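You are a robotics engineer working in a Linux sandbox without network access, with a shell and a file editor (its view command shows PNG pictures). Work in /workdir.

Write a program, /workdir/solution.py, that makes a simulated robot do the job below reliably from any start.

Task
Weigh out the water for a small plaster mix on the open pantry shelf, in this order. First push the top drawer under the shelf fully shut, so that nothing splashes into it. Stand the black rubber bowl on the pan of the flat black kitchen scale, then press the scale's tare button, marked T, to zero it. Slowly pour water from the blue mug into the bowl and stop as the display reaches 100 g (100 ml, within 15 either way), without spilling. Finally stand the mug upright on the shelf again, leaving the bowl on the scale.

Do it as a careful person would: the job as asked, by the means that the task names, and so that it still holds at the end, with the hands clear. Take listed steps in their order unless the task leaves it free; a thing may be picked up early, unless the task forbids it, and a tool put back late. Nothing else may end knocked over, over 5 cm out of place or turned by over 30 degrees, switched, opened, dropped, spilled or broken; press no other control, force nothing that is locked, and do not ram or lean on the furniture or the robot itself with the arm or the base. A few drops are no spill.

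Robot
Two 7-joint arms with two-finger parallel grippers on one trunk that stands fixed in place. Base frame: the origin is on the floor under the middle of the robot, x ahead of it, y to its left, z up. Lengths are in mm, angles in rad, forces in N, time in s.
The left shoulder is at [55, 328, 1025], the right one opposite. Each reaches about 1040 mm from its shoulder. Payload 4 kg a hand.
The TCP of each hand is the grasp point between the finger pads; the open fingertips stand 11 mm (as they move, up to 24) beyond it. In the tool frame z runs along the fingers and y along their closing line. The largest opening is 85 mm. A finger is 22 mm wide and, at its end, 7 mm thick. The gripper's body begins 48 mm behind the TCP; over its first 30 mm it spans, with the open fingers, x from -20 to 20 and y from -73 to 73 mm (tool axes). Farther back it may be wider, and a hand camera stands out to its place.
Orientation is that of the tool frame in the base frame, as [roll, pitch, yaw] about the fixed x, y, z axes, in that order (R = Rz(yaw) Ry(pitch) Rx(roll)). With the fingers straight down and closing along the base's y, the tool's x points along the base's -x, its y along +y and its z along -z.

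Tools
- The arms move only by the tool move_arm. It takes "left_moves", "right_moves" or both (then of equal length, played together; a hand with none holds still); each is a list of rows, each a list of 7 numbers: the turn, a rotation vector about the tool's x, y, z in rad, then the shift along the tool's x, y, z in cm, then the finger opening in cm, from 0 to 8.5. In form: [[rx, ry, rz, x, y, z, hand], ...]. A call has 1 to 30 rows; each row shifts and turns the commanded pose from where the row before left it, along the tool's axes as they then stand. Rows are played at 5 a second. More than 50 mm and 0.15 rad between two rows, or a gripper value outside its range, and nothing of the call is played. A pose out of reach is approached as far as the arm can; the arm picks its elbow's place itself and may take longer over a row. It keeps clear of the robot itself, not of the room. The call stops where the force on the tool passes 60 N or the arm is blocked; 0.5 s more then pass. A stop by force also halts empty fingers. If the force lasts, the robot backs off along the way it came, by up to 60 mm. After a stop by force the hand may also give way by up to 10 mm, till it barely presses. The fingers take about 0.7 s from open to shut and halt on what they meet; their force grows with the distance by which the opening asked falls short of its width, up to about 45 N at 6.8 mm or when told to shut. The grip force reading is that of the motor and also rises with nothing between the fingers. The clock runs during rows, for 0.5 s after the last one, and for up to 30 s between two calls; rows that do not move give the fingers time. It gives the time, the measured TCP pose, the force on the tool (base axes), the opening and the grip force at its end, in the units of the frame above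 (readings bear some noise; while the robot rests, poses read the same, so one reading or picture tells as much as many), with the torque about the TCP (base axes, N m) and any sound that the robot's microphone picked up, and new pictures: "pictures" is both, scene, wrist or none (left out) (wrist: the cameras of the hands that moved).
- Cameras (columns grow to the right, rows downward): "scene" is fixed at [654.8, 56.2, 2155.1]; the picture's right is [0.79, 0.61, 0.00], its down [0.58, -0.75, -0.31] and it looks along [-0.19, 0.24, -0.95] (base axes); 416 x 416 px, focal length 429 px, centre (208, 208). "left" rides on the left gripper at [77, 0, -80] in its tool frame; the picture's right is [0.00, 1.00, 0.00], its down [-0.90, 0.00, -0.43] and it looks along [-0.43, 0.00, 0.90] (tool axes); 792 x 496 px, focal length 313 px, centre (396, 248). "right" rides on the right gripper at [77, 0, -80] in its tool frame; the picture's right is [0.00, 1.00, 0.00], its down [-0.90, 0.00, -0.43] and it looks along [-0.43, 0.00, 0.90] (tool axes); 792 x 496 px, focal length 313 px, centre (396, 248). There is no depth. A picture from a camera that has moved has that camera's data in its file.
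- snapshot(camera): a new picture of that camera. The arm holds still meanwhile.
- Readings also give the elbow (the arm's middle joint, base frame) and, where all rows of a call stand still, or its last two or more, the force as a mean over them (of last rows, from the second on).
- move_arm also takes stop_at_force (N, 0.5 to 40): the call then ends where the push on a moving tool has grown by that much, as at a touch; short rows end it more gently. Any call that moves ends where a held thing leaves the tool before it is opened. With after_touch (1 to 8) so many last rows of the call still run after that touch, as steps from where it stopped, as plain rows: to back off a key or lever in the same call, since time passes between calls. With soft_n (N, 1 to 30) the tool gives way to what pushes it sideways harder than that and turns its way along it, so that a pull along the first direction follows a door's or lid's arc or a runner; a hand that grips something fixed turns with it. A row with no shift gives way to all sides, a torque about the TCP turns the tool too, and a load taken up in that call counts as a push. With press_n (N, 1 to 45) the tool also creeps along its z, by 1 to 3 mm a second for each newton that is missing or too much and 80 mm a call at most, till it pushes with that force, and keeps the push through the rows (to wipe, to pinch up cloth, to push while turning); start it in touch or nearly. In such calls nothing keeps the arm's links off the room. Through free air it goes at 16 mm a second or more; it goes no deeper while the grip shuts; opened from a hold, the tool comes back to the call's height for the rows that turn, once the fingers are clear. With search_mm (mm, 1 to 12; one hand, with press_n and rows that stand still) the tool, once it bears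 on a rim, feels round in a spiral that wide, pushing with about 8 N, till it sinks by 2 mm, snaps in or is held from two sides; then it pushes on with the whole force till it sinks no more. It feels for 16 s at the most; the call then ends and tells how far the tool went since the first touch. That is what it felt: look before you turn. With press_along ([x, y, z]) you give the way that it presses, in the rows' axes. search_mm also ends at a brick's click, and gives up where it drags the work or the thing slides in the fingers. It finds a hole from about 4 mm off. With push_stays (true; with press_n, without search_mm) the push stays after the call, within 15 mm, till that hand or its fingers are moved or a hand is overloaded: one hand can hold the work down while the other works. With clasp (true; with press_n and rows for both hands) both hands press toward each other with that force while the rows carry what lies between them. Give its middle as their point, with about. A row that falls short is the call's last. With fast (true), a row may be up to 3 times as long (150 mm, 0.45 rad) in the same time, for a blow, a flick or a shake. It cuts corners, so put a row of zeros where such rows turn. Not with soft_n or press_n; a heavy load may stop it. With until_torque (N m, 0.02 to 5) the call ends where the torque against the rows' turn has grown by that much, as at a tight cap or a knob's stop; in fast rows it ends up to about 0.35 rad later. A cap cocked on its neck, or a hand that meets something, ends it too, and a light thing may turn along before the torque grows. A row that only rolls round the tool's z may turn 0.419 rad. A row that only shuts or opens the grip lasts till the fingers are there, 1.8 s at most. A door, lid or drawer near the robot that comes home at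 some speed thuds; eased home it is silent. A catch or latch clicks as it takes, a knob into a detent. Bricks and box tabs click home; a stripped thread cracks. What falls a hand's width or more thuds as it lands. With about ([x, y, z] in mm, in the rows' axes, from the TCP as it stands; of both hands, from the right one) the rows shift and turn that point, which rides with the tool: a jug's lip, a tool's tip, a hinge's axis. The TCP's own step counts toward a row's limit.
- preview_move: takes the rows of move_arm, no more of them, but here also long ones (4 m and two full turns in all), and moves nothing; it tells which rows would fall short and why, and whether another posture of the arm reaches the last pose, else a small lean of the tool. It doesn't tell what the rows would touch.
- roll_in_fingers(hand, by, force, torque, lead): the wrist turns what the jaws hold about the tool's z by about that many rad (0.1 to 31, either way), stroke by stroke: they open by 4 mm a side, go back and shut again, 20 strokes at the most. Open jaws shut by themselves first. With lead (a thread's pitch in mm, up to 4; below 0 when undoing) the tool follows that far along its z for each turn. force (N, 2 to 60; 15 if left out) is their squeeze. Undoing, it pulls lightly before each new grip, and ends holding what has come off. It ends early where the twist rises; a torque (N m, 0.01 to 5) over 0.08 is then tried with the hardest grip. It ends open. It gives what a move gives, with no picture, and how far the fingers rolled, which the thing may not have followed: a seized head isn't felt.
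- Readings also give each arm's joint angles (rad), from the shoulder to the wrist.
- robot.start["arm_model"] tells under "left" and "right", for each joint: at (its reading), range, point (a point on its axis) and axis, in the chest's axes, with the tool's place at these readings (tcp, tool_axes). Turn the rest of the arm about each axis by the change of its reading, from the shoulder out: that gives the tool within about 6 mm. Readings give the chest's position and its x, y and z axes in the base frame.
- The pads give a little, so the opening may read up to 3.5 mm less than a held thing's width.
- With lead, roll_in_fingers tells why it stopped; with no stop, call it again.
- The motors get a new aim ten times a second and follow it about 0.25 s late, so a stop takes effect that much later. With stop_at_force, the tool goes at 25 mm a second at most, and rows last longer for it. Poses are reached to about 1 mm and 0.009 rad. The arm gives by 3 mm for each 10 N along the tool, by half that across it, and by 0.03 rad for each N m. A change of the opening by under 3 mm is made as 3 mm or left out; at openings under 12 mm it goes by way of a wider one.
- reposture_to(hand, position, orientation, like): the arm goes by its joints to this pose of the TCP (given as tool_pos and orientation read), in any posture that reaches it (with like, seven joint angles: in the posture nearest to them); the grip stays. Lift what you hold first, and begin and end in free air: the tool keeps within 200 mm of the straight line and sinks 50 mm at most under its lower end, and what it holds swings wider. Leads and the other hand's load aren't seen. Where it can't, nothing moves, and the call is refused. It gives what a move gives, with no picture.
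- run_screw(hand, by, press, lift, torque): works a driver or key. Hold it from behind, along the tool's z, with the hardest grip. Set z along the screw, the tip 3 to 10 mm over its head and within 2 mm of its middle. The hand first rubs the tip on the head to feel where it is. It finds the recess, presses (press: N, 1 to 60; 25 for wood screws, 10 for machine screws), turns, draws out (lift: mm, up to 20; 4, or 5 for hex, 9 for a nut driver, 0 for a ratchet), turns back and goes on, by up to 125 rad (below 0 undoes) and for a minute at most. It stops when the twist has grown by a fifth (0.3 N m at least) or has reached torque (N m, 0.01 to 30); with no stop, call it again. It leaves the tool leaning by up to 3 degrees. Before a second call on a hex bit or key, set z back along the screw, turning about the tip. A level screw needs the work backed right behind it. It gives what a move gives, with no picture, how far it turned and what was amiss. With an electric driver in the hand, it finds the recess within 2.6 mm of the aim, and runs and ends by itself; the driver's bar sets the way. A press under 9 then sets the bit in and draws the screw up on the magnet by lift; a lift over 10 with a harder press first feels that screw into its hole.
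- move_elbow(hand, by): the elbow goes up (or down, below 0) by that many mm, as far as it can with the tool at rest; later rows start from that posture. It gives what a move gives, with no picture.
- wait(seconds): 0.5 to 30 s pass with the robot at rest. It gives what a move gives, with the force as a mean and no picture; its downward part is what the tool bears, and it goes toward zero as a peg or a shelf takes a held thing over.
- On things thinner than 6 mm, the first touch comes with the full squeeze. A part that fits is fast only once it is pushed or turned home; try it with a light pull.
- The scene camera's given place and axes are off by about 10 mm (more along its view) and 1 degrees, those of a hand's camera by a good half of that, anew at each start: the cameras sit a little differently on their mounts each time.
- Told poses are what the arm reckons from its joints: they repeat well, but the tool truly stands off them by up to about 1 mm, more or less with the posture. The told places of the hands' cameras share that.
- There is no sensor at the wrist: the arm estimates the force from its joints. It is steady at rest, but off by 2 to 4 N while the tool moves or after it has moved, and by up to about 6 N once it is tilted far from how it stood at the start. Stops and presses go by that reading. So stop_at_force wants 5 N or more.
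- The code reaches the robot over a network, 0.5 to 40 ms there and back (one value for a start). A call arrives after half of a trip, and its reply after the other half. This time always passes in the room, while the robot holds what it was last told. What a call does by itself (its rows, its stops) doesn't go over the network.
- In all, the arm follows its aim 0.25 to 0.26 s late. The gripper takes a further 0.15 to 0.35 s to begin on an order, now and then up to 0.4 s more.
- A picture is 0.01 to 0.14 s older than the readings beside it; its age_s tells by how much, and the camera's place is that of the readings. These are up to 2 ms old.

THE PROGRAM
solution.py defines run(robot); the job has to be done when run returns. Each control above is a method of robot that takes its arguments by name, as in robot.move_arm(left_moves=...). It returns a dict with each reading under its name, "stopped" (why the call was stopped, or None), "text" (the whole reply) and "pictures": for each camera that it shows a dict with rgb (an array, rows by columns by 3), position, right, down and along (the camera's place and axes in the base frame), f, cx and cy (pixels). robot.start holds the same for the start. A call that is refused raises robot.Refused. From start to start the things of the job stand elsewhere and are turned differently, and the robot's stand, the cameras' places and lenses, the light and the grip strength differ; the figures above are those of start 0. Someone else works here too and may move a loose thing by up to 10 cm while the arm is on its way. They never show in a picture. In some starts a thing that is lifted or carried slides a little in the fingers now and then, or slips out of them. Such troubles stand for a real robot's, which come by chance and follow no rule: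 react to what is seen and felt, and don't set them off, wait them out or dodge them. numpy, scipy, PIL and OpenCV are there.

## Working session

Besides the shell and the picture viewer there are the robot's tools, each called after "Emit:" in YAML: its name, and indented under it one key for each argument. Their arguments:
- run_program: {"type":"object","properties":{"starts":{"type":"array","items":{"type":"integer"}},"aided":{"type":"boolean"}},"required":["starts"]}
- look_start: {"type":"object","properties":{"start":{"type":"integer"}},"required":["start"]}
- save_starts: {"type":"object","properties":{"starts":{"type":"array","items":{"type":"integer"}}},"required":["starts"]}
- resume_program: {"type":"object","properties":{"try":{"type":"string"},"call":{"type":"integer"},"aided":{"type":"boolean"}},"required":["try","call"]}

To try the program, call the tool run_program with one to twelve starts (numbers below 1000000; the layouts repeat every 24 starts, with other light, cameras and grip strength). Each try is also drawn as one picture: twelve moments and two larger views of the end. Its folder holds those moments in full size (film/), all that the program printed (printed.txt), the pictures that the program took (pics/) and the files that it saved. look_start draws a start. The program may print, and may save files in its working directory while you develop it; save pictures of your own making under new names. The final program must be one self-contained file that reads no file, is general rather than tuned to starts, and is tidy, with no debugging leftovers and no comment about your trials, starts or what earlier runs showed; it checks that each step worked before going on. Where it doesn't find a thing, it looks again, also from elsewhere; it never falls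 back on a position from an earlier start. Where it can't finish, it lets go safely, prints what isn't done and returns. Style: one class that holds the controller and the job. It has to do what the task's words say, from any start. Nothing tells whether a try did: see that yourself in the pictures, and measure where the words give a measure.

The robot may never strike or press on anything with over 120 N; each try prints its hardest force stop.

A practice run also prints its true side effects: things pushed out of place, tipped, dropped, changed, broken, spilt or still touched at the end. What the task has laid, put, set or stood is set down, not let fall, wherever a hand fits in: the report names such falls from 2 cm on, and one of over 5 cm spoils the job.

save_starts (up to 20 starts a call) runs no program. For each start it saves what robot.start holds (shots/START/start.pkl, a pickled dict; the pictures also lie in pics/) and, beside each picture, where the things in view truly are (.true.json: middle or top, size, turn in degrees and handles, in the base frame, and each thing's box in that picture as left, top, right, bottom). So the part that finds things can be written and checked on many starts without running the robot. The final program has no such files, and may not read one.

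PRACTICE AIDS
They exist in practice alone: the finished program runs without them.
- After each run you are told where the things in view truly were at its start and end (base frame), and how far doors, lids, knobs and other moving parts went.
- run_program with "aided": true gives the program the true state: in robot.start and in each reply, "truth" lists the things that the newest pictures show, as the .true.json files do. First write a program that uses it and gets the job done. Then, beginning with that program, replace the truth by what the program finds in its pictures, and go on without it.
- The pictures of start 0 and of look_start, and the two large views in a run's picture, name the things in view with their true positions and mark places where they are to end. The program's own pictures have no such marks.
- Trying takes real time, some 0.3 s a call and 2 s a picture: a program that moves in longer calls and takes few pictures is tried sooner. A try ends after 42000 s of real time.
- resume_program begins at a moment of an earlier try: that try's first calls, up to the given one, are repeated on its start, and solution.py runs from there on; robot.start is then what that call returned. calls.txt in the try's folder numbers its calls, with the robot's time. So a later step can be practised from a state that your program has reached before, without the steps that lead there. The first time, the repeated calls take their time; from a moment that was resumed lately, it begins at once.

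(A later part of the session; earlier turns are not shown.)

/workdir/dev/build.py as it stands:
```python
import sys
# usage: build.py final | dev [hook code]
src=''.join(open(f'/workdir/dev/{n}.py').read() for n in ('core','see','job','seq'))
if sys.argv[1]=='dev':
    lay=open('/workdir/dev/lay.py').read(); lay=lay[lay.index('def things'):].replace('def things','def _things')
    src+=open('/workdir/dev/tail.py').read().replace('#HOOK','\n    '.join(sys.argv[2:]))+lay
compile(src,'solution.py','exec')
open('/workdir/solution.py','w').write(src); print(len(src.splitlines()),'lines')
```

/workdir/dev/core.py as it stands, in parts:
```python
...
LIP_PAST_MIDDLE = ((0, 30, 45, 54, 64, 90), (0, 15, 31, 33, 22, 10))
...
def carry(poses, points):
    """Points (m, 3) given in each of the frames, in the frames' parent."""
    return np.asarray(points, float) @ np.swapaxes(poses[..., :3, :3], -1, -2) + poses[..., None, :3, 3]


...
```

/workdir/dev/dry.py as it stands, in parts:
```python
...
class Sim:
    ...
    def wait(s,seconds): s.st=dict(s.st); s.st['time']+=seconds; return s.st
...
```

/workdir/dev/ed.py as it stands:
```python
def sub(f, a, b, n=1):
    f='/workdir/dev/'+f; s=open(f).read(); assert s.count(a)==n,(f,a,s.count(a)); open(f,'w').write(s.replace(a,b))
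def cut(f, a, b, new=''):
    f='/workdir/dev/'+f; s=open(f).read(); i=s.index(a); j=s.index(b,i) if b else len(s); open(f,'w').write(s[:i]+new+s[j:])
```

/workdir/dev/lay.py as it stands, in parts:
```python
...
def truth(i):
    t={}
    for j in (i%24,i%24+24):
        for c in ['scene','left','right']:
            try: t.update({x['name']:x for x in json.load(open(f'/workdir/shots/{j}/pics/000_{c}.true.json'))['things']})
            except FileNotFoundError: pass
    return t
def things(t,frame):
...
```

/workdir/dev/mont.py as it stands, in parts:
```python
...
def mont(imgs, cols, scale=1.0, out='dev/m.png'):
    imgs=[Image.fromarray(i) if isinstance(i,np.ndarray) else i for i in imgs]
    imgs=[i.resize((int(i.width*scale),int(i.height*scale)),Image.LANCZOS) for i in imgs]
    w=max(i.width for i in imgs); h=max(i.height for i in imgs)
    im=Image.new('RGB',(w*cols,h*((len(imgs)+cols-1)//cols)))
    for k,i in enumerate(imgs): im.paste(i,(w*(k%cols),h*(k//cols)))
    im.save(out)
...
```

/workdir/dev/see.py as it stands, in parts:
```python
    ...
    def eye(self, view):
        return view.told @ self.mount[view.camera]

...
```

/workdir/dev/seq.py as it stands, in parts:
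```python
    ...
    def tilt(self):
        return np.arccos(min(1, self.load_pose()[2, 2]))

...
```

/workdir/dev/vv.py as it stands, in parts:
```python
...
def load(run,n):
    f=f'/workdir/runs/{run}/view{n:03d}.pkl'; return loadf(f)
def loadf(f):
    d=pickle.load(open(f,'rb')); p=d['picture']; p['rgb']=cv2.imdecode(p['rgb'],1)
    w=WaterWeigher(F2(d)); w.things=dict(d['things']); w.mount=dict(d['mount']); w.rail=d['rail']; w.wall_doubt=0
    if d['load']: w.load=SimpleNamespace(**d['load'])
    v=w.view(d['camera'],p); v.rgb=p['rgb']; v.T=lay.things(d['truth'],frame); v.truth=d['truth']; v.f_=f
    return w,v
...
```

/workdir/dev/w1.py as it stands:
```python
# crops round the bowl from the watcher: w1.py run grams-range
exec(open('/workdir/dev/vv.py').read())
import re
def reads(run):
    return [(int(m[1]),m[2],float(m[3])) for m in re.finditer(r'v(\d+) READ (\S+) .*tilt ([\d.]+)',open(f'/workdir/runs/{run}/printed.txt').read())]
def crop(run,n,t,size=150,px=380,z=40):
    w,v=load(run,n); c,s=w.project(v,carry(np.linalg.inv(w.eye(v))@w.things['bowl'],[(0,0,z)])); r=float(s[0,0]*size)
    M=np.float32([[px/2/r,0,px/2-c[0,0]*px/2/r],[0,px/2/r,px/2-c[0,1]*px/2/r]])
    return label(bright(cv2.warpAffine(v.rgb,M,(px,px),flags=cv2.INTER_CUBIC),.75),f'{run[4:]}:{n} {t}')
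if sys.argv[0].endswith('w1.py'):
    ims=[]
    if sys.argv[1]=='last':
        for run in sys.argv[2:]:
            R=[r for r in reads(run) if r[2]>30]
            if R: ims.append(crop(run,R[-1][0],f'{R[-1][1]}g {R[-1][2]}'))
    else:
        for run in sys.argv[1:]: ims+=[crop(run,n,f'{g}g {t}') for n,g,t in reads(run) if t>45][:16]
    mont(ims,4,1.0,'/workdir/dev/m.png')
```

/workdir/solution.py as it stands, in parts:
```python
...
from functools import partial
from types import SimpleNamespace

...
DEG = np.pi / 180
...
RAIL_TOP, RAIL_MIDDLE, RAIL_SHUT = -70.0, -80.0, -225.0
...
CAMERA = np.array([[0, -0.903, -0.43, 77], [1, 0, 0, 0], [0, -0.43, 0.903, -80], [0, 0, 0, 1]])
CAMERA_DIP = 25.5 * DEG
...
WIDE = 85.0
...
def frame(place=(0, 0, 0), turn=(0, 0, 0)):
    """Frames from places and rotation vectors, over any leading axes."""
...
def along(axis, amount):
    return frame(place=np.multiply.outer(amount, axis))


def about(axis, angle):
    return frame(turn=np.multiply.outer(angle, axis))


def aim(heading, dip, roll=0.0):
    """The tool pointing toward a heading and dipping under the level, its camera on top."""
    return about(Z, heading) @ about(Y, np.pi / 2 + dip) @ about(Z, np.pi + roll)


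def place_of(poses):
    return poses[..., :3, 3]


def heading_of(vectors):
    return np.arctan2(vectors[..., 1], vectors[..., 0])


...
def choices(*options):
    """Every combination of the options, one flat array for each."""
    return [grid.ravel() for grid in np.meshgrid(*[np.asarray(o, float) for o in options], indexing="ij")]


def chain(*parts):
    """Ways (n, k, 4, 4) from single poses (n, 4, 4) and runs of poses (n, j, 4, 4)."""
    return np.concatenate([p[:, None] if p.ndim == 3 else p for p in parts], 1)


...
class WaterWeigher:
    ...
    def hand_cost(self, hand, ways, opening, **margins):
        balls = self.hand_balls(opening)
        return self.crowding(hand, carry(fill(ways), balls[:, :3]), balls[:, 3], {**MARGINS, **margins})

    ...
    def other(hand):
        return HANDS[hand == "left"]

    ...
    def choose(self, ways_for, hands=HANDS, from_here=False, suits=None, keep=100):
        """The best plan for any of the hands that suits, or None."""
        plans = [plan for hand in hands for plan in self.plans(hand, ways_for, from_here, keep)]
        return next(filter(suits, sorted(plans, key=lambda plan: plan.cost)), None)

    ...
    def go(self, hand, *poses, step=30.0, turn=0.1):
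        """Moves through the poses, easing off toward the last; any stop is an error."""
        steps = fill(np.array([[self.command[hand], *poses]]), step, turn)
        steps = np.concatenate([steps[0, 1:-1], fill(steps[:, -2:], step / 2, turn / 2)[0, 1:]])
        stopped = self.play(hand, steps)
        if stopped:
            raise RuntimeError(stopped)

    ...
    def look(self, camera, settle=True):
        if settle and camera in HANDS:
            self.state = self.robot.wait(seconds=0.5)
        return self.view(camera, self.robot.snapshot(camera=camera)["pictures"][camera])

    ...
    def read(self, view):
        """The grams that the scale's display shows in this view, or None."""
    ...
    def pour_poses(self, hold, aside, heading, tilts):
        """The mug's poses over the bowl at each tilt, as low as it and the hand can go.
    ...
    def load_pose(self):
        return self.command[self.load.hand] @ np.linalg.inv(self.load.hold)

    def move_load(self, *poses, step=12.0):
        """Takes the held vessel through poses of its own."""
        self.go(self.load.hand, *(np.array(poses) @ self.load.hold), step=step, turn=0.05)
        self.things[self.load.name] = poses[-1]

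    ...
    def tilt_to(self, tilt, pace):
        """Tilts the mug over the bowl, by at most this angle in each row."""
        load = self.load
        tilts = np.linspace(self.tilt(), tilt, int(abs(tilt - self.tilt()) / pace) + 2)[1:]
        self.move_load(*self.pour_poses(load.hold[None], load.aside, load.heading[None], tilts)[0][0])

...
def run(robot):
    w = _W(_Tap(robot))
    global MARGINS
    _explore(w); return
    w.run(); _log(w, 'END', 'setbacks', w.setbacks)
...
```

View /workdir/dev/m.png

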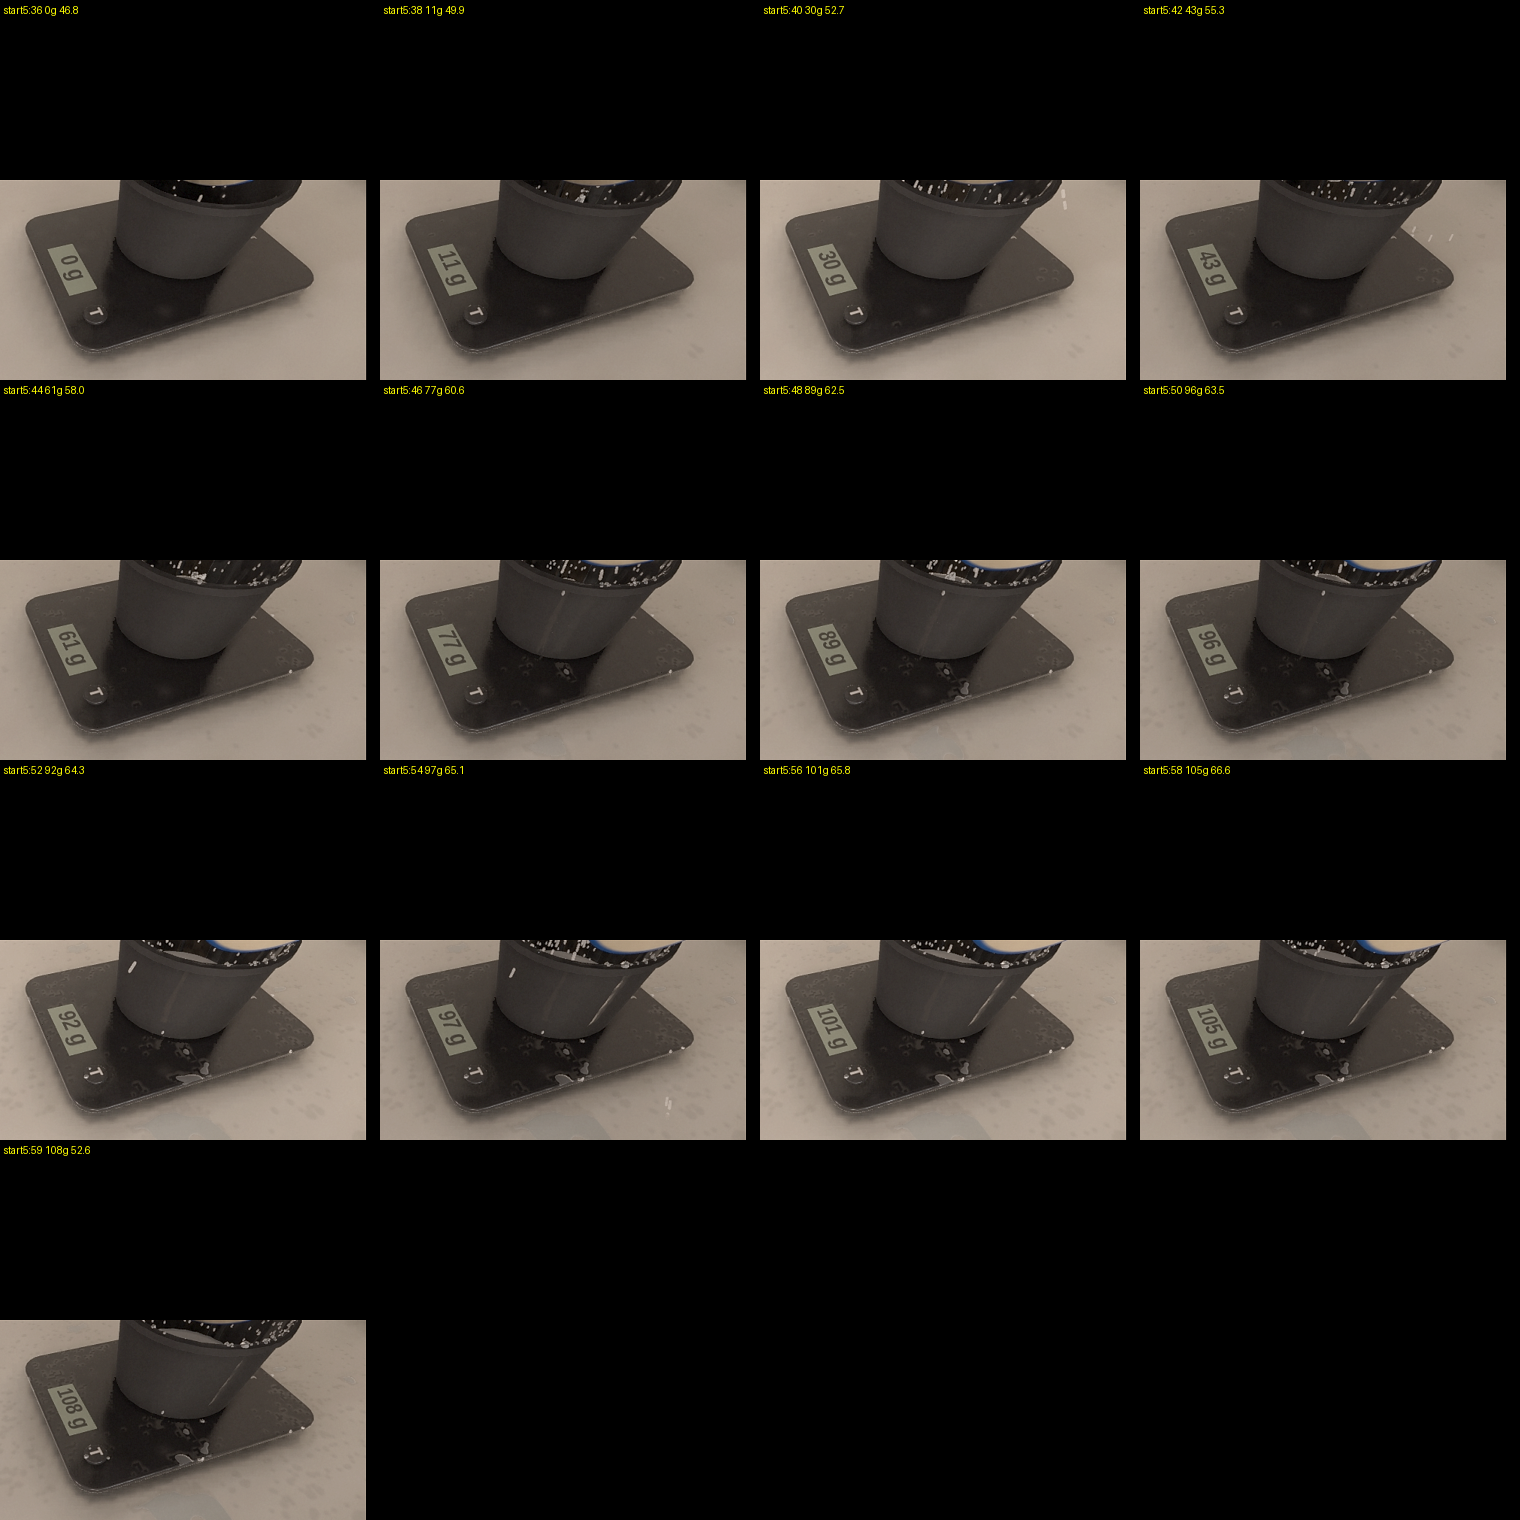

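```bash
cd /workdir; cat > dev/bench.py <<'EOF'
# bench.py run view codefile [python expr]: solution = lib + state of that view + code
import sys,pickle,subprocess,numpy as np
run,n,code=sys.argv[1:4]
d=pickle.load(open(f'/workdir/runs/{run}/view{int(n):03d}.pkl','rb'))
def lit(x):
    if isinstance(x,np.ndarray): return f'np.array({x.tolist()})'
    if isinstance(x,dict): return '{'+', '.join(f'{k!r}: {lit(v)}' for k,v in x.items())+'}'
    if isinstance(x,list): return '['+', '.join(map(lit,x))+']'
    if isinstance(x,np.generic): return repr(x.item())
    if type(x).__name__=='SimpleNamespace': return 'CLASP' if x.opening>80 else 'PINCH'
    return repr(x)
subprocess.run(['python3','/workdir/dev/build.py','dev','_setup(w); _bench(w, '+(sys.argv[4] if len(sys.argv)>4 else '')+'); return'])
open('/workdir/solution.py','a').write(f'''
def _setup(w):
    w.robot.start.setdefault('arm_model', {lit(d['model'])})
    w.things={lit(d['things'])}; w.mount={lit(d['mount'])}; w.rail=RAIL_SHUT; w.wall_doubt=0; w.shut=w.tared=True
    L={lit(d['load'])}
    if L: w.load=SimpleNamespace(**L); w.opening[w.load.hand]=0
'''+open('/workdir/dev/'+code).read())
EOF
cat > dev/x0.py <<'EOF'
def _bench(w):
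    hand=w.load.hand; eye=w.other(hand); bowl=w.things['bowl']
    M=w.pour_poses(w.load.hold[None], w.load.aside, w.load.heading[None], np.array([55*DEG]))[0][0,0]
    print('pour dir', np.degrees(heading_of(M[:3,2])), 'eye dir', np.degrees(heading_of(place_of(bowl)-place_of(w.command[eye]))), place_of(w.command[eye]), place_of(bowl))
    # baseline spill at the back left of the shelf
    w.tilt_to(0.0, 2*DEG); up=w.load_pose(); home=w.load.trail[0]
    shift=(place_of(home)-place_of(bowl))*(1,1,0)+w.things['bay'][:3,0]*20
    true=w.things['bowl']; w.things['bowl']=frame(shift)@true
    w.move_load(frame(shift)@up); w.tilt_to(40*DEG, 2*DEG); w.tilt_to(47.6*DEG, .7*DEG); w.state=w.robot.wait(seconds=2); w.tilt_to(0., 2*DEG)
    w.things['bowl']=true; w.move_load(up); w.tilt_to(12*DEG,2*DEG)
    side=heading_of(M[:3,2])+np.pi/2
    def ways(h):
        veer,dip,away=choices(np.arange(-30,31,10)*DEG,np.array([12,20,28])*DEG,(260,300,340))
        eyes=frame(place_of(bowl)+(0,0,45))@aim(side+veer,dip)@along(Z,-away)
        W=chain(eyes@about(Y,CAMERA_DIP-8*DEG)@frame(-place_of(CAMERA)))
        return W, np.abs(veer)*3+away/200+dip+w.hand_cost(h,W,WIDE,robot=50)
    p=w.choose(ways,[eye],from_here=True)
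    w.go(eye,p.way[0]); w.read(w.look(eye)); w.look('scene')
EOF
python3 dev/bench.py 013_start5 23 x0.py
```

```text
1426 lines
```

Emit:
resume_program:
  try: "013_start5"
  call: 127

```text
start 5: the program crashed; ended at 229 s after 0 calls; force stops 0; side effects: mug is still touched; picture: runs/016_start5/film.png
truly, at the start (base frame, mm): top pantry drawer middle [718.0, 15.0, 805.0], slid to 100.0 (shut 0.0, open 430.0); rubber bowl middle [784.0, -47.0, 1064.0], turned -169.0 degrees; kitchen scale pan top [728.0, 149.0, 1052.0], turned -90.0 degrees; mug middle [791.0, 441.0, 1081.0], turned -50.0 degrees; pantry shelf top [796.0, 29.0, 1034.0], turned -90.0 degrees; kitchen scale middle [710.0, 149.0, 1043.0], turned -90.0 degrees
truly, at the end (base frame, mm): rubber bowl middle [729.0, 155.0, 1082.0], turned -153.0 degrees; kitchen scale pan top [728.0, 149.0, 1052.0], turned -90.0 degrees; kitchen scale tare button middle [624.0, 94.0, 1053.0], slid to -0.0 (shut 0.0, open 2.0); mug middle [693.0, 124.0, 1169.0], turned -72.0 degrees; pantry shelf top [796.0, 29.0, 1034.0], turned -90.0 degrees; kitchen scale middle [710.0, 149.0, 1043.0], turned -90.0 degrees
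truly, parts that move: top pantry drawer slides from 0 (shut) to 430 (open) mm: 100 at the start, -0 to 100 on the way, -0 at the end; kitchen scale tare button slides from 0 (shut) to 2 (open) mm: -0 at the start, -0 to -0 on the way, -0 at the end
Traceback (most recent call last):
  File "solution.py", line 1406, in run
    _setup(w); _bench(w, ); return
               ~~~~~~^^^^^
  File "solution.py", line 1435, in _bench
    M=w.pour_poses(w.load.hold[None], w.load.aside, w.load.heading[None], np.array([55*DEG]))[0][0,0]
                                                    ~~~~~~~~~~~~~~^^^^^^
TypeError: 'float' object is not subscriptable
```

```bash
cd /workdir; sed -i "s/    if isinstance(x,np.generic): return repr(x.item())/    if isinstance(x,np.generic): return f'np.float64({x.item()})'/" dev/bench.py; python3 dev/bench.py 013_start5 23 x0.py
```

```text
1426 lines
```

Emit:
resume_program:
  try: "013_start5"
  call: 127

```text
start 5: the program crashed; ended at 263 s after 8 calls; force stops 0; side effects: spilled 13 ml or g; mug is still touched; something was spilt; picture: runs/017_start5/film.png
truly, at the start (base frame, mm): top pantry drawer middle [718.0, 15.0, 805.0], slid to 100.0 (shut 0.0, open 430.0); rubber bowl middle [784.0, -47.0, 1064.0], turned -169.0 degrees; kitchen scale pan top [728.0, 149.0, 1052.0], turned -90.0 degrees; mug middle [791.0, 441.0, 1081.0], turned -50.0 degrees; pantry shelf top [796.0, 29.0, 1034.0], turned -90.0 degrees; kitchen scale middle [710.0, 149.0, 1043.0], turned -90.0 degrees
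truly, at the end (base frame, mm): rubber bowl middle [729.0, 155.0, 1082.0], turned -153.0 degrees; kitchen scale pan top [728.0, 149.0, 1052.0], turned -90.0 degrees; kitchen scale tare button middle [624.0, 94.0, 1053.0], slid to -0.0 (shut 0.0, open 2.0); mug middle [694.0, 123.0, 1169.0], turned -71.0 degrees; pantry shelf top [796.0, 29.0, 1034.0], turned -90.0 degrees; kitchen scale middle [710.0, 149.0, 1043.0], turned -90.0 degrees
truly, parts that move: top pantry drawer slides from 0 (shut) to 430 (open) mm: 100 at the start, 100 to 100 on the way, 100 at the end; kitchen scale tare button slides from 0 (shut) to 2 (open) mm: -0 at the start, -0 to -0 on the way, -0 at the end
pour dir 52.560667707905765 eye dir 44.12743532754676 [ 575.2    8.  1085.1] [ 727.   155.2 1052. ]
[  628|263.0] PLAN ways None
Traceback (most recent call last):
  File "solution.py", line 1406, in run
    _setup(w); _bench(w, ); return
               ~~~~~~^^^^^
  File "solution.py", line 1450, in _bench
    w.go(eye,p.way[0]); w.read(w.look(eye)); w.look('scene')
             ^^^^^
AttributeError: 'NoneType' object has no attribute 'way'
```

```bash
cd /workdir; cat > dev/w3.py <<'EOF'
exec(open('/workdir/dev/vv.py').read().split("if __name__")[0])
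for run in sys.argv[1:]:
    first=None
    for f in sorted(glob.glob(f'/workdir/runs/{run}/view*.pkl')):
        d=pickle.load(open(f,'rb'))
        if not d['load'] or 'aside' not in d['load']: continue
        w,v=loadf(f); M=w.load_pose(); t=np.degrees(np.arccos(min(1,M[2,2])))
        if first is None and t>10: first=(f[-7:-4],d['state']['time'])
        if t>50 and v.camera!=w.load.hand:
            e=place_of(w.things['bowl'])-place_of(w.eye(v))
            print(run,first,w.load.hand,'aside',round(np.degrees(w.load.aside)),'pour',round(np.degrees(heading_of(M[:3,2]))),'eye',round(np.degrees(heading_of(e))),e.round()); break
EOF
python3 dev/w3.py $(cd runs; ls -d 013_*)
```

```text
013_start0 ('023', 211.2) left aside -30 pour -137 eye 60 [ 118.  207. -164.]
013_start1 ('037', 407.8) left aside 60 pour 41 eye 21 [ 226.   85. -170.]
013_start10 ('039', 408.7) left aside 50 pour 47 eye 26 [ 210.  100. -171.]
013_start11 ('023', 223.3) left aside 60 pour 78 eye 21 [ 220.   83. -156.]
013_start13 ('024', 227.3) left aside 30 pour -7 eye 6 [ 207.   21. -189.]
013_start23 ('023', 212.2) left aside 30 pour 163 eye 49 [ 140.  159. -129.]
013_start4 ('035', 387.3) right aside -40 pour -88 eye -40 [ 281. -238. -172.]
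013_start5 ('023', 229.1) left aside 30 pour 49 eye 46 [ 160.  166. -140.]
013_start7 ('023', 214.5) left aside -40 pour -96 eye 19 [ 222.   78. -174.]
013_start8 ('023', 232.7) left aside 60 pour 81 eye 24 [ 205.   91. -166.]
013_start9 ('029', 300.8) right aside 40 pour 105 eye -54 [ 203. -278. -169.]
```

```bash
cd /workdir; grep -n " 214.5 s\| 214.4 s" runs/013_start7/calls.txt; python3 - <<'EOF'
exec(open('/workdir/dev/ed.py').read())
sub('x0.py','47.6*DEG','46.6*DEG')
sub('x0.py',"+w.things['bay'][:3,0]*20","")
sub('x0.py',"w.go(eye,p.way[0]);","p and w.go(eye,p.way[0]);")
sub('x0.py',"np.arange(-30,31,10)","np.arange(-40,41,10)")
EOF
python3 dev/bench.py 013_start7 23 x0.py; grep -n "gauge\|READ" runs/013_start7/printed.txt | head -40 | cut -c1-150
```

```text
119:119 214.5 s move_arm
120:120 214.5 s snapshot
1426 lines
58:[  222|147.2]   v16 READ 0 (0.96,) 
78:[  289|198.5]   v20 READ 0 (0.99,) tilt 0.0
79:[  299|204.0]   v21 gauge 0.5 [-0.1 -0.6  1.6] [-0.7 -1.4  0. ] w 77.6 (array([0.5, 2. , 3. ]), 0, np.float64(1.7))
80:[  383|212.3]   v22 gauge 0.61 [ 0.3 -0.2 -1.2] [ 0.1 -0.   0. ] w 76.8 (array([ 1.2, -0.1,  2.4]), 3, np.float64(0.2))
81:[  443|214.5]   v23 gauge 0.64 [0.5 0.3 0.2] [-0.  0.  0.] w 76.8 (array([ 1.8, -0. ,  1.9]), 15, np.float64(12.2))
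82:[  535|216.1]   v24 READ 0 (1.0,) tilt 18.4
83:[  544|216.1]   v25 gauge 0.61 [-0.3 -0.1 -0.2] [0. 0. 0.] w 76.8 (array([ 1.6, -0.2,  1.7]), 21, np.float64(18.4))
84:[  640|217.8]   v26 READ 0 (1.0,) tilt 24.3
85:[  648|217.8]   v27 gauge 0.64 [-0.1  0.1  0.2] [-0.  0.  0.] w 76.8 (array([ 1.6, -1.1,  2.2]), 27, np.float64(24.6))
86:[  750|219.5]   v28 READ 0 (1.0,) tilt 29.9
87:[  761|219.5]   v29 gauge 0.67 [ 0.1 -0.2 -0.1] [-0. -0. -0.] w 76.8 (array([ 1.5, -0.7,  2.1]), 32, np.float64(30.1))
88:[  880|221.2]   v30 READ 0 (1.0,) tilt 34.9
89:[  891|221.2]   v31 gauge 0.64 [-0.1 -0.   0.2] [ 0. -0. -0.] w 76.8 (array([ 1.4, -1.6,  1.1]), 37, np.float64(35.0))
90:[ 1001|222.9]   v32 READ 0 (1.0,) tilt 39.3
91:[ 1010|222.9]   v33 gauge 0.64 [ 0.  -0.7  0.1] [ 0.  0. -0.] w 76.8 (array([ 1.2, -1.3,  0.6]), 42, np.float64(39.3))
92:[ 1113|224.6]   v34 READ 0 (1.0,) tilt 43.3
93:[ 1122|224.6]   v35 gauge 0.67 [ 0.1  0.6 -0.3] [-0.  0.  0.] w 76.8 (array([ 1.3, -1.2,  1.3]), 46, np.float64(43.5))
94:[ 1236|226.1]   v36 READ 8 (1.0,) tilt 46.8
95:[ 1251|226.1]   v37 gauge 0.64 [-0.2  0.1 -0. ] [ 0.  0. -0.] w 76.8 (array([ 0.6, -0.7,  1.1]), 49, np.float64(47.0))
96:[ 1416|227.7]   v38 READ 29 (0.96,) tilt 49.9
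97:[ 1430|227.7]   v39 gauge 0.64 [0.2 0.3 0.4] [-0. -0.  0.] w 76.8 (array([ 1.3, -1.1,  0.8]), 52, np.float64(50.2))
98:[ 1578|229.2]   v40 READ 45 (1.0,) tilt 52.7
99:[ 1599|229.2]   v41 gauge 0.61 [ 0.1 -0.5 -0.2] [0. 0. 0.] w 76.8 (array([ 1.1, -0.7,  0.7]), 55, np.float64(52.8))
100:[ 1774|230.7]   v42 READ 60 (0.96,) tilt 55.3
101:[ 1792|230.7]   v43 gauge 0.58 [-0.   0.   0.3] [-0. -0. -0.] w 76.8 (array([ 0.3, -0.9,  0.5]), 58, np.float64(55.2))
102:[ 1934|232.3]   v44 READ 76 (0.98,) tilt 58.0
103:[ 1950|232.3]   v45 gauge 0.64 [-0.   0.4  0.1] [ 0.  0. -0.] w 76.8 (array([ 1.1, -1.1,  0.1]), 61, np.float64(58.2))
104:[ 2085|233.8]   v46 READ 90 (0.98,) tilt 59.9
105:[ 2100|233.8]   v47 gauge 0.64 [ 0.2 -0.4 -0.3] [0. 0. 0.] w 76.8 (array([ 0.1, -0.4,  0.7]), 62, np.float64(59.8))
106:[ 2227|235.3]   v48 READ 99 (0.98,) tilt 60.9
107:[ 2241|235.3]   v49 gauge 0.67 [-0.2  0.3  0.2] [-0.  0.  0.] w 76.8 (array([ 0.4, -0.9, -0.1]), 63, np.float64(61.0))
108:[ 2379|236.9]   v50 READ 106 (0.96,) tilt 61.7
109:[ 2622|242.5]   v51 READ 100 (0.96,) tilt 47.7
111:[ 2743|251.1]   v52 gauge 0.56 [ 0.2 -0.1 -0.5] [-0.  -0.1 -0. ] w 76.8 (array([ 1.6, -0.6,  2.4]), 3, np.float64(0.4))
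112:[ 2911|260.9]   v53 gauge 0.53 [-0.1  0.4  0.3] [ 0.   0.2 -0. ] w 76.8 (array([0.9, 1.1, 2.6]), 3, np.float64(0.3))
```

```bash
cd /workdir; sed -i 's/46.6\*DEG/45.7*DEG/' dev/x0.py; python3 dev/bench.py 013_start7 23 x0.py
```

```text
1426 lines
```

Emit:
resume_program:
  try: "013_start7"
  call: 120

```text
start 7: the program crashed; ended at 226 s after 3 calls; force stops 0; side effects: mug is still touched; picture: runs/018_start7/film.png
truly, at the start (base frame, mm): top pantry drawer middle [718.0, 65.0, 805.0], slid to 100.0 (shut 0.0, open 430.0); rubber bowl middle [603.0, -293.0, 1064.0], turned -119.0 degrees; kitchen scale pan top [728.0, 46.0, 1052.0], turned -90.0 degrees; mug middle [796.0, 497.0, 1081.0], turned 32.0 degrees; pantry shelf top [796.0, 79.0, 1034.0], turned -90.0 degrees
truly, at the end (base frame, mm): top pantry drawer middle [818.0, 65.0, 805.0], slid to -0.0 (shut 0.0, open 430.0); rubber bowl middle [729.0, 47.0, 1082.0], turned -65.0 degrees; kitchen scale pan top [728.0, 46.0, 1052.0], turned -90.0 degrees; kitchen scale tare button middle [624.0, -9.0, 1053.0], slid to -0.0 (shut 0.0, open 2.0); mug middle [763.0, 467.0, 1165.0], turned -1.0 degrees; pantry shelf top [796.0, 79.0, 1034.0], turned -90.0 degrees; kitchen scale middle [710.0, 46.0, 1043.0], turned -90.0 degrees
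truly, parts that move: top pantry drawer slides from 0 (shut) to 430 (open) mm: 100 at the start, -0 to 100 on the way, -0 at the end; kitchen scale tare button slides from 0 (shut) to 2 (open) mm: -0 at the start, -0 to -0 on the way, -0 at the end
pour dir -102.72813602833457 eye dir 19.795536340794154 [ 506.5  -32.2 1110.3] [ 727.    47.2 1052. ]
Traceback (most recent call last):
  File "solution.py", line 1406, in run
    _setup(w); _bench(w, ); return
               ~~~~~~^^^^^
  File "solution.py", line 1441, in _bench
    w.move_load(frame(shift)@up); w.tilt_to(40*DEG, 2*DEG); w.tilt_to(45.7*DEG, .7*DEG); w.state=w.robot.wait(seconds=2); w.tilt_to(0., 2*DEG)
    ~~~~~~~~~~~^^^^^^^^^^^^^^^^^
  File "solution.py", line 1038, in move_load
    self.go(self.load.hand, *(np.array(poses) @ self.load.hold), step=step, turn=0.05)
    ~~~~~~~^^^^^^^^^^^^^^^^^^^^^^^^^^^^^^^^^^^^^^^^^^^^^^^^^^^^^^^^^^^^^^^^^^^^^^^^^^^
  File "solution.py", line 481, in go
    raise RuntimeError(stopped)
RuntimeError: stopped in row 7 (left hand): the arm was blocked (forearm on something outside); the commanded pose is now the measured one
```

```bash
cd /workdir; python3 - <<'EOF'
exec(open('/workdir/dev/ed.py').read())
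sub('x0.py',"shift=(place_of(home)-place_of(bowl))*(1,1,0)","shift=np.array([30,240,0.])")
EOF
python3 dev/bench.py 013_start7 23 x0.py
```

```text
1426 lines
```

Emit:
resume_program:
  try: "013_start7"
  call: 120

```text
start 7: the program ran to its end; ended at 248 s after 12 calls; force stops 0; side effects: spilled 11 ml or g; mug is still touched; something was spilt; picture: runs/019_start7/film.png
truly, at the start (base frame, mm): top pantry drawer middle [718.0, 65.0, 805.0], slid to 100.0 (shut 0.0, open 430.0); rubber bowl middle [603.0, -293.0, 1064.0], turned -119.0 degrees; kitchen scale pan top [728.0, 46.0, 1052.0], turned -90.0 degrees; mug middle [796.0, 497.0, 1081.0], turned 32.0 degrees; pantry shelf top [796.0, 79.0, 1034.0], turned -90.0 degrees
truly, at the end (base frame, mm): top pantry drawer middle [818.0, 65.0, 805.0], slid to -0.0 (shut 0.0, open 430.0); rubber bowl middle [729.0, 47.0, 1082.0], turned -65.0 degrees; kitchen scale pan top [728.0, 46.0, 1052.0], turned -90.0 degrees; kitchen scale tare button middle [624.0, -9.0, 1053.0], slid to -0.0 (shut 0.0, open 2.0); mug middle [729.0, 83.0, 1166.0], turned -3.0 degrees; pantry shelf top [796.0, 79.0, 1034.0], turned -90.0 degrees; kitchen scale middle [710.0, 46.0, 1043.0], turned -90.0 degrees
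truly, parts that move: top pantry drawer slides from 0 (shut) to 430 (open) mm: 100 at the start, -0 to 100 on the way, -0 at the end; kitchen scale tare button slides from 0 (shut) to 2 (open) mm: -0 at the start, -0 to -0 on the way, -0 at the end
pour dir -102.72813602833457 eye dir 19.719981938880483 [ 506.7  -31.8 1110.5] [ 727.    47.2 1052. ]
[  575|243.8] PLAN ways right 4.6 [  22.1 -307.4  132.3] veer -45 dip 10 []
[  584|248.2]   v1 READ 0 (1.0,) tilt 12.0
```

```bash
cd /workdir; tail -3 runs/019_start7/calls.txt; cat > dev/x1.py <<'EOF'
def _bench(w, lip=None, step=3.0, rows=4, start=40, stop=98, dwell=0):
    global LIP_PAST_MIDDLE
    if lip: LIP_PAST_MIDDLE=lip
    hand=w.load.hand; eye=w.other(hand)
    w.load.hold = about(Y, 0.0) @ w.load.hold
    w.tilt_to(start*DEG, 2*DEG); g=0
    while g<stop and w.tilt()<75*DEG:
        w.tilt_to(w.tilt()+step*DEG, step*DEG/(rows-.5))
        if dwell: w.state=w.robot.wait(seconds=dwell)
        g=max(g,w.read(w.look(eye,settle=False)) or 0)
    w.tilt_to(w.tilt()-14*DEG, 2*DEG); w.read(w.look(eye))
EOF
cat > dev/w4.py <<'EOF'
exec(open('/workdir/dev/w1.py').read().split("if sys.argv[0]")[0])
run=sys.argv[1]; R=[r for r in reads(run) if r[2]>float(sys.argv[2]) if len(sys.argv)>2] if len(sys.argv)>2 else reads(run)
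R=[R[i] for i in np.unique(np.linspace(0,len(R)-1,8).round().astype(int))]
mont([crop(run,n,f'{g}g {t}',130,400,65) for n,g,t in R],4,1.0,'/workdir/dev/m.png')
EOF
python3 dev/bench.py 019_start7 1 x1.py "step=2.7,start=43,stop=92"
```

```text
130 248.2 s wait
131 248.2 s snapshot
132 248.4 s snapshot
1426 lines
```

Emit:
resume_program:
  try: "019_start7"
  call: 132

```text
start 7: the program ran to its end; ended at 259 s after 8 calls; force stops 0; side effects: mug is still touched; picture: runs/020_start7/film.png
truly, at the start (base frame, mm): top pantry drawer middle [718.0, 65.0, 805.0], slid to 100.0 (shut 0.0, open 430.0); rubber bowl middle [603.0, -293.0, 1064.0], turned -119.0 degrees; kitchen scale pan top [728.0, 46.0, 1052.0], turned -90.0 degrees; mug middle [796.0, 497.0, 1081.0], turned 32.0 degrees; pantry shelf top [796.0, 79.0, 1034.0], turned -90.0 degrees
truly, at the end (base frame, mm): top pantry drawer middle [818.0, 65.0, 805.0], slid to -0.0 (shut 0.0, open 430.0); rubber bowl middle [722.0, 40.0, 1090.0], turned -73.0 degrees; kitchen scale tare button middle [624.0, -9.0, 1053.0], slid to -0.0 (shut 0.0, open 2.0); mug middle [739.0, 85.0, 1161.0], turned -12.0 degrees; kitchen scale middle [710.0, 46.0, 1043.0], turned -90.0 degrees
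truly, parts that move: top pantry drawer slides from 0 (shut) to 430 (open) mm: 100 at the start, -0 to 100 on the way, -0 at the end; kitchen scale tare button slides from 0 (shut) to 2 (open) mm: -0 at the start, -0 to -0 on the way, -0 at the end
[  650|254.3]   v1 READ 75 (1.0,) tilt 45.7
[  703|255.8]   v2 READ 143 (1.0,) tilt 48.4
[  913|259.2]   v3 READ 93 (1.0,) tilt 34.4
```

```bash
cd /workdir; python3 dev/vv.py 2 0.8 019_start7:1 020_start7:1,2,3; tail -12 runs/020_start7/calls.txt
```

```text
129 247.2 s move_arm
130 248.2 s wait
131 248.2 s snapshot
132 248.4 s snapshot
133 253.0 s move_arm
134 254.3 s move_arm
135 254.3 s snapshot
136 255.8 s move_arm
137 255.8 s snapshot
138 258.2 s move_arm
139 259.2 s wait
140 259.2 s snapshot
```

View /workdir/dev/m.png

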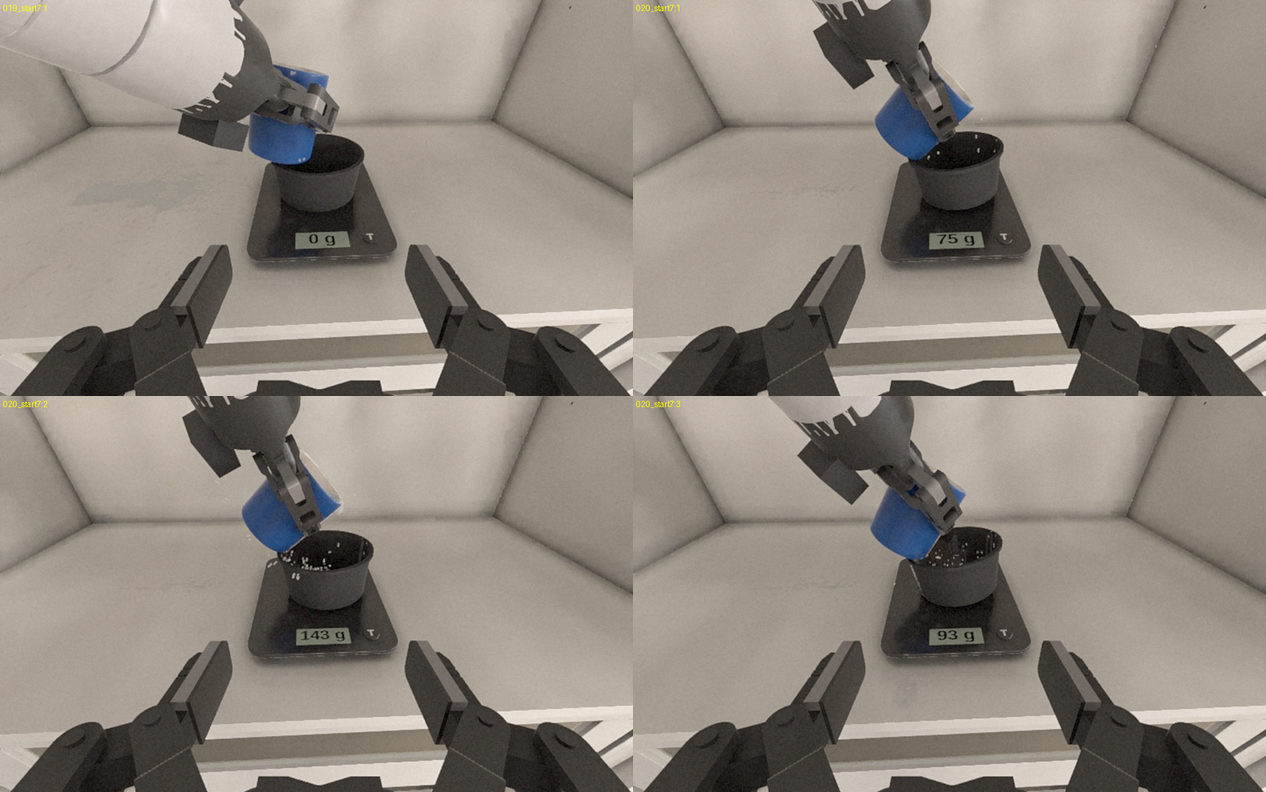

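```bash
cd /workdir; cat > /tmp/t.py <<'EOF'
exec(open('/workdir/dev/vv.py').read().split("if __name__")[0])
for run,n in (('013_start7',23),('019_start7',1),('020_start7',1),('020_start7',3),('013_start7',36)):
    w,v=load(run,n); M=w.load_pose(); print(run,n,'believed mug middle',carry(M,[(19,0,47.5)])[0],np.degrees(heading_of(M[:3,0])),'w',w.state['left_grip_width'],w.state['left_ft_force'],w.state['left_tool_pos'], v.truth.get('mug',{}).get('centre'))
EOF
python3 /tmp/t.py;  python3 dev/vv.py 2 0.8 013_start7:23,24,36,44
```

```text
013_start7 23 believed mug middle [ 730.3   81.8 1167.7] -6.8874444332434335 w 76.8 [1.6, -1.3, -2.5] [712.7, 83.9, 1171.7] [729.0, 82.0, 1166.0]
019_start7 1 believed mug middle [ 730.1   82.2 1167.8] -6.741979949539081 w 76.8 [1.3, 0.6, -1.4] [712.5, 84.3, 1171.8] None
020_start7 1 believed mug middle [ 744.    69.3 1166.8] -24.23857605133707 w 76.5 [-2.8, -1.1, -2.1] [728.8, 74.9, 1175.0] None
020_start7 3 believed mug middle [ 738.5   80.4 1168.9] -16.789848540242073 w 76.5 [0.7, 0.9, -3.2] [722.3, 84.5, 1175.9] None
013_start7 36 believed mug middle [ 744.8   68.1 1168. ] -24.542094085644553 w 76.8 [-0.7, 0.9, -3.1] [729.5, 73.9, 1176.3] [744.0, 69.0, 1167.0]
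```

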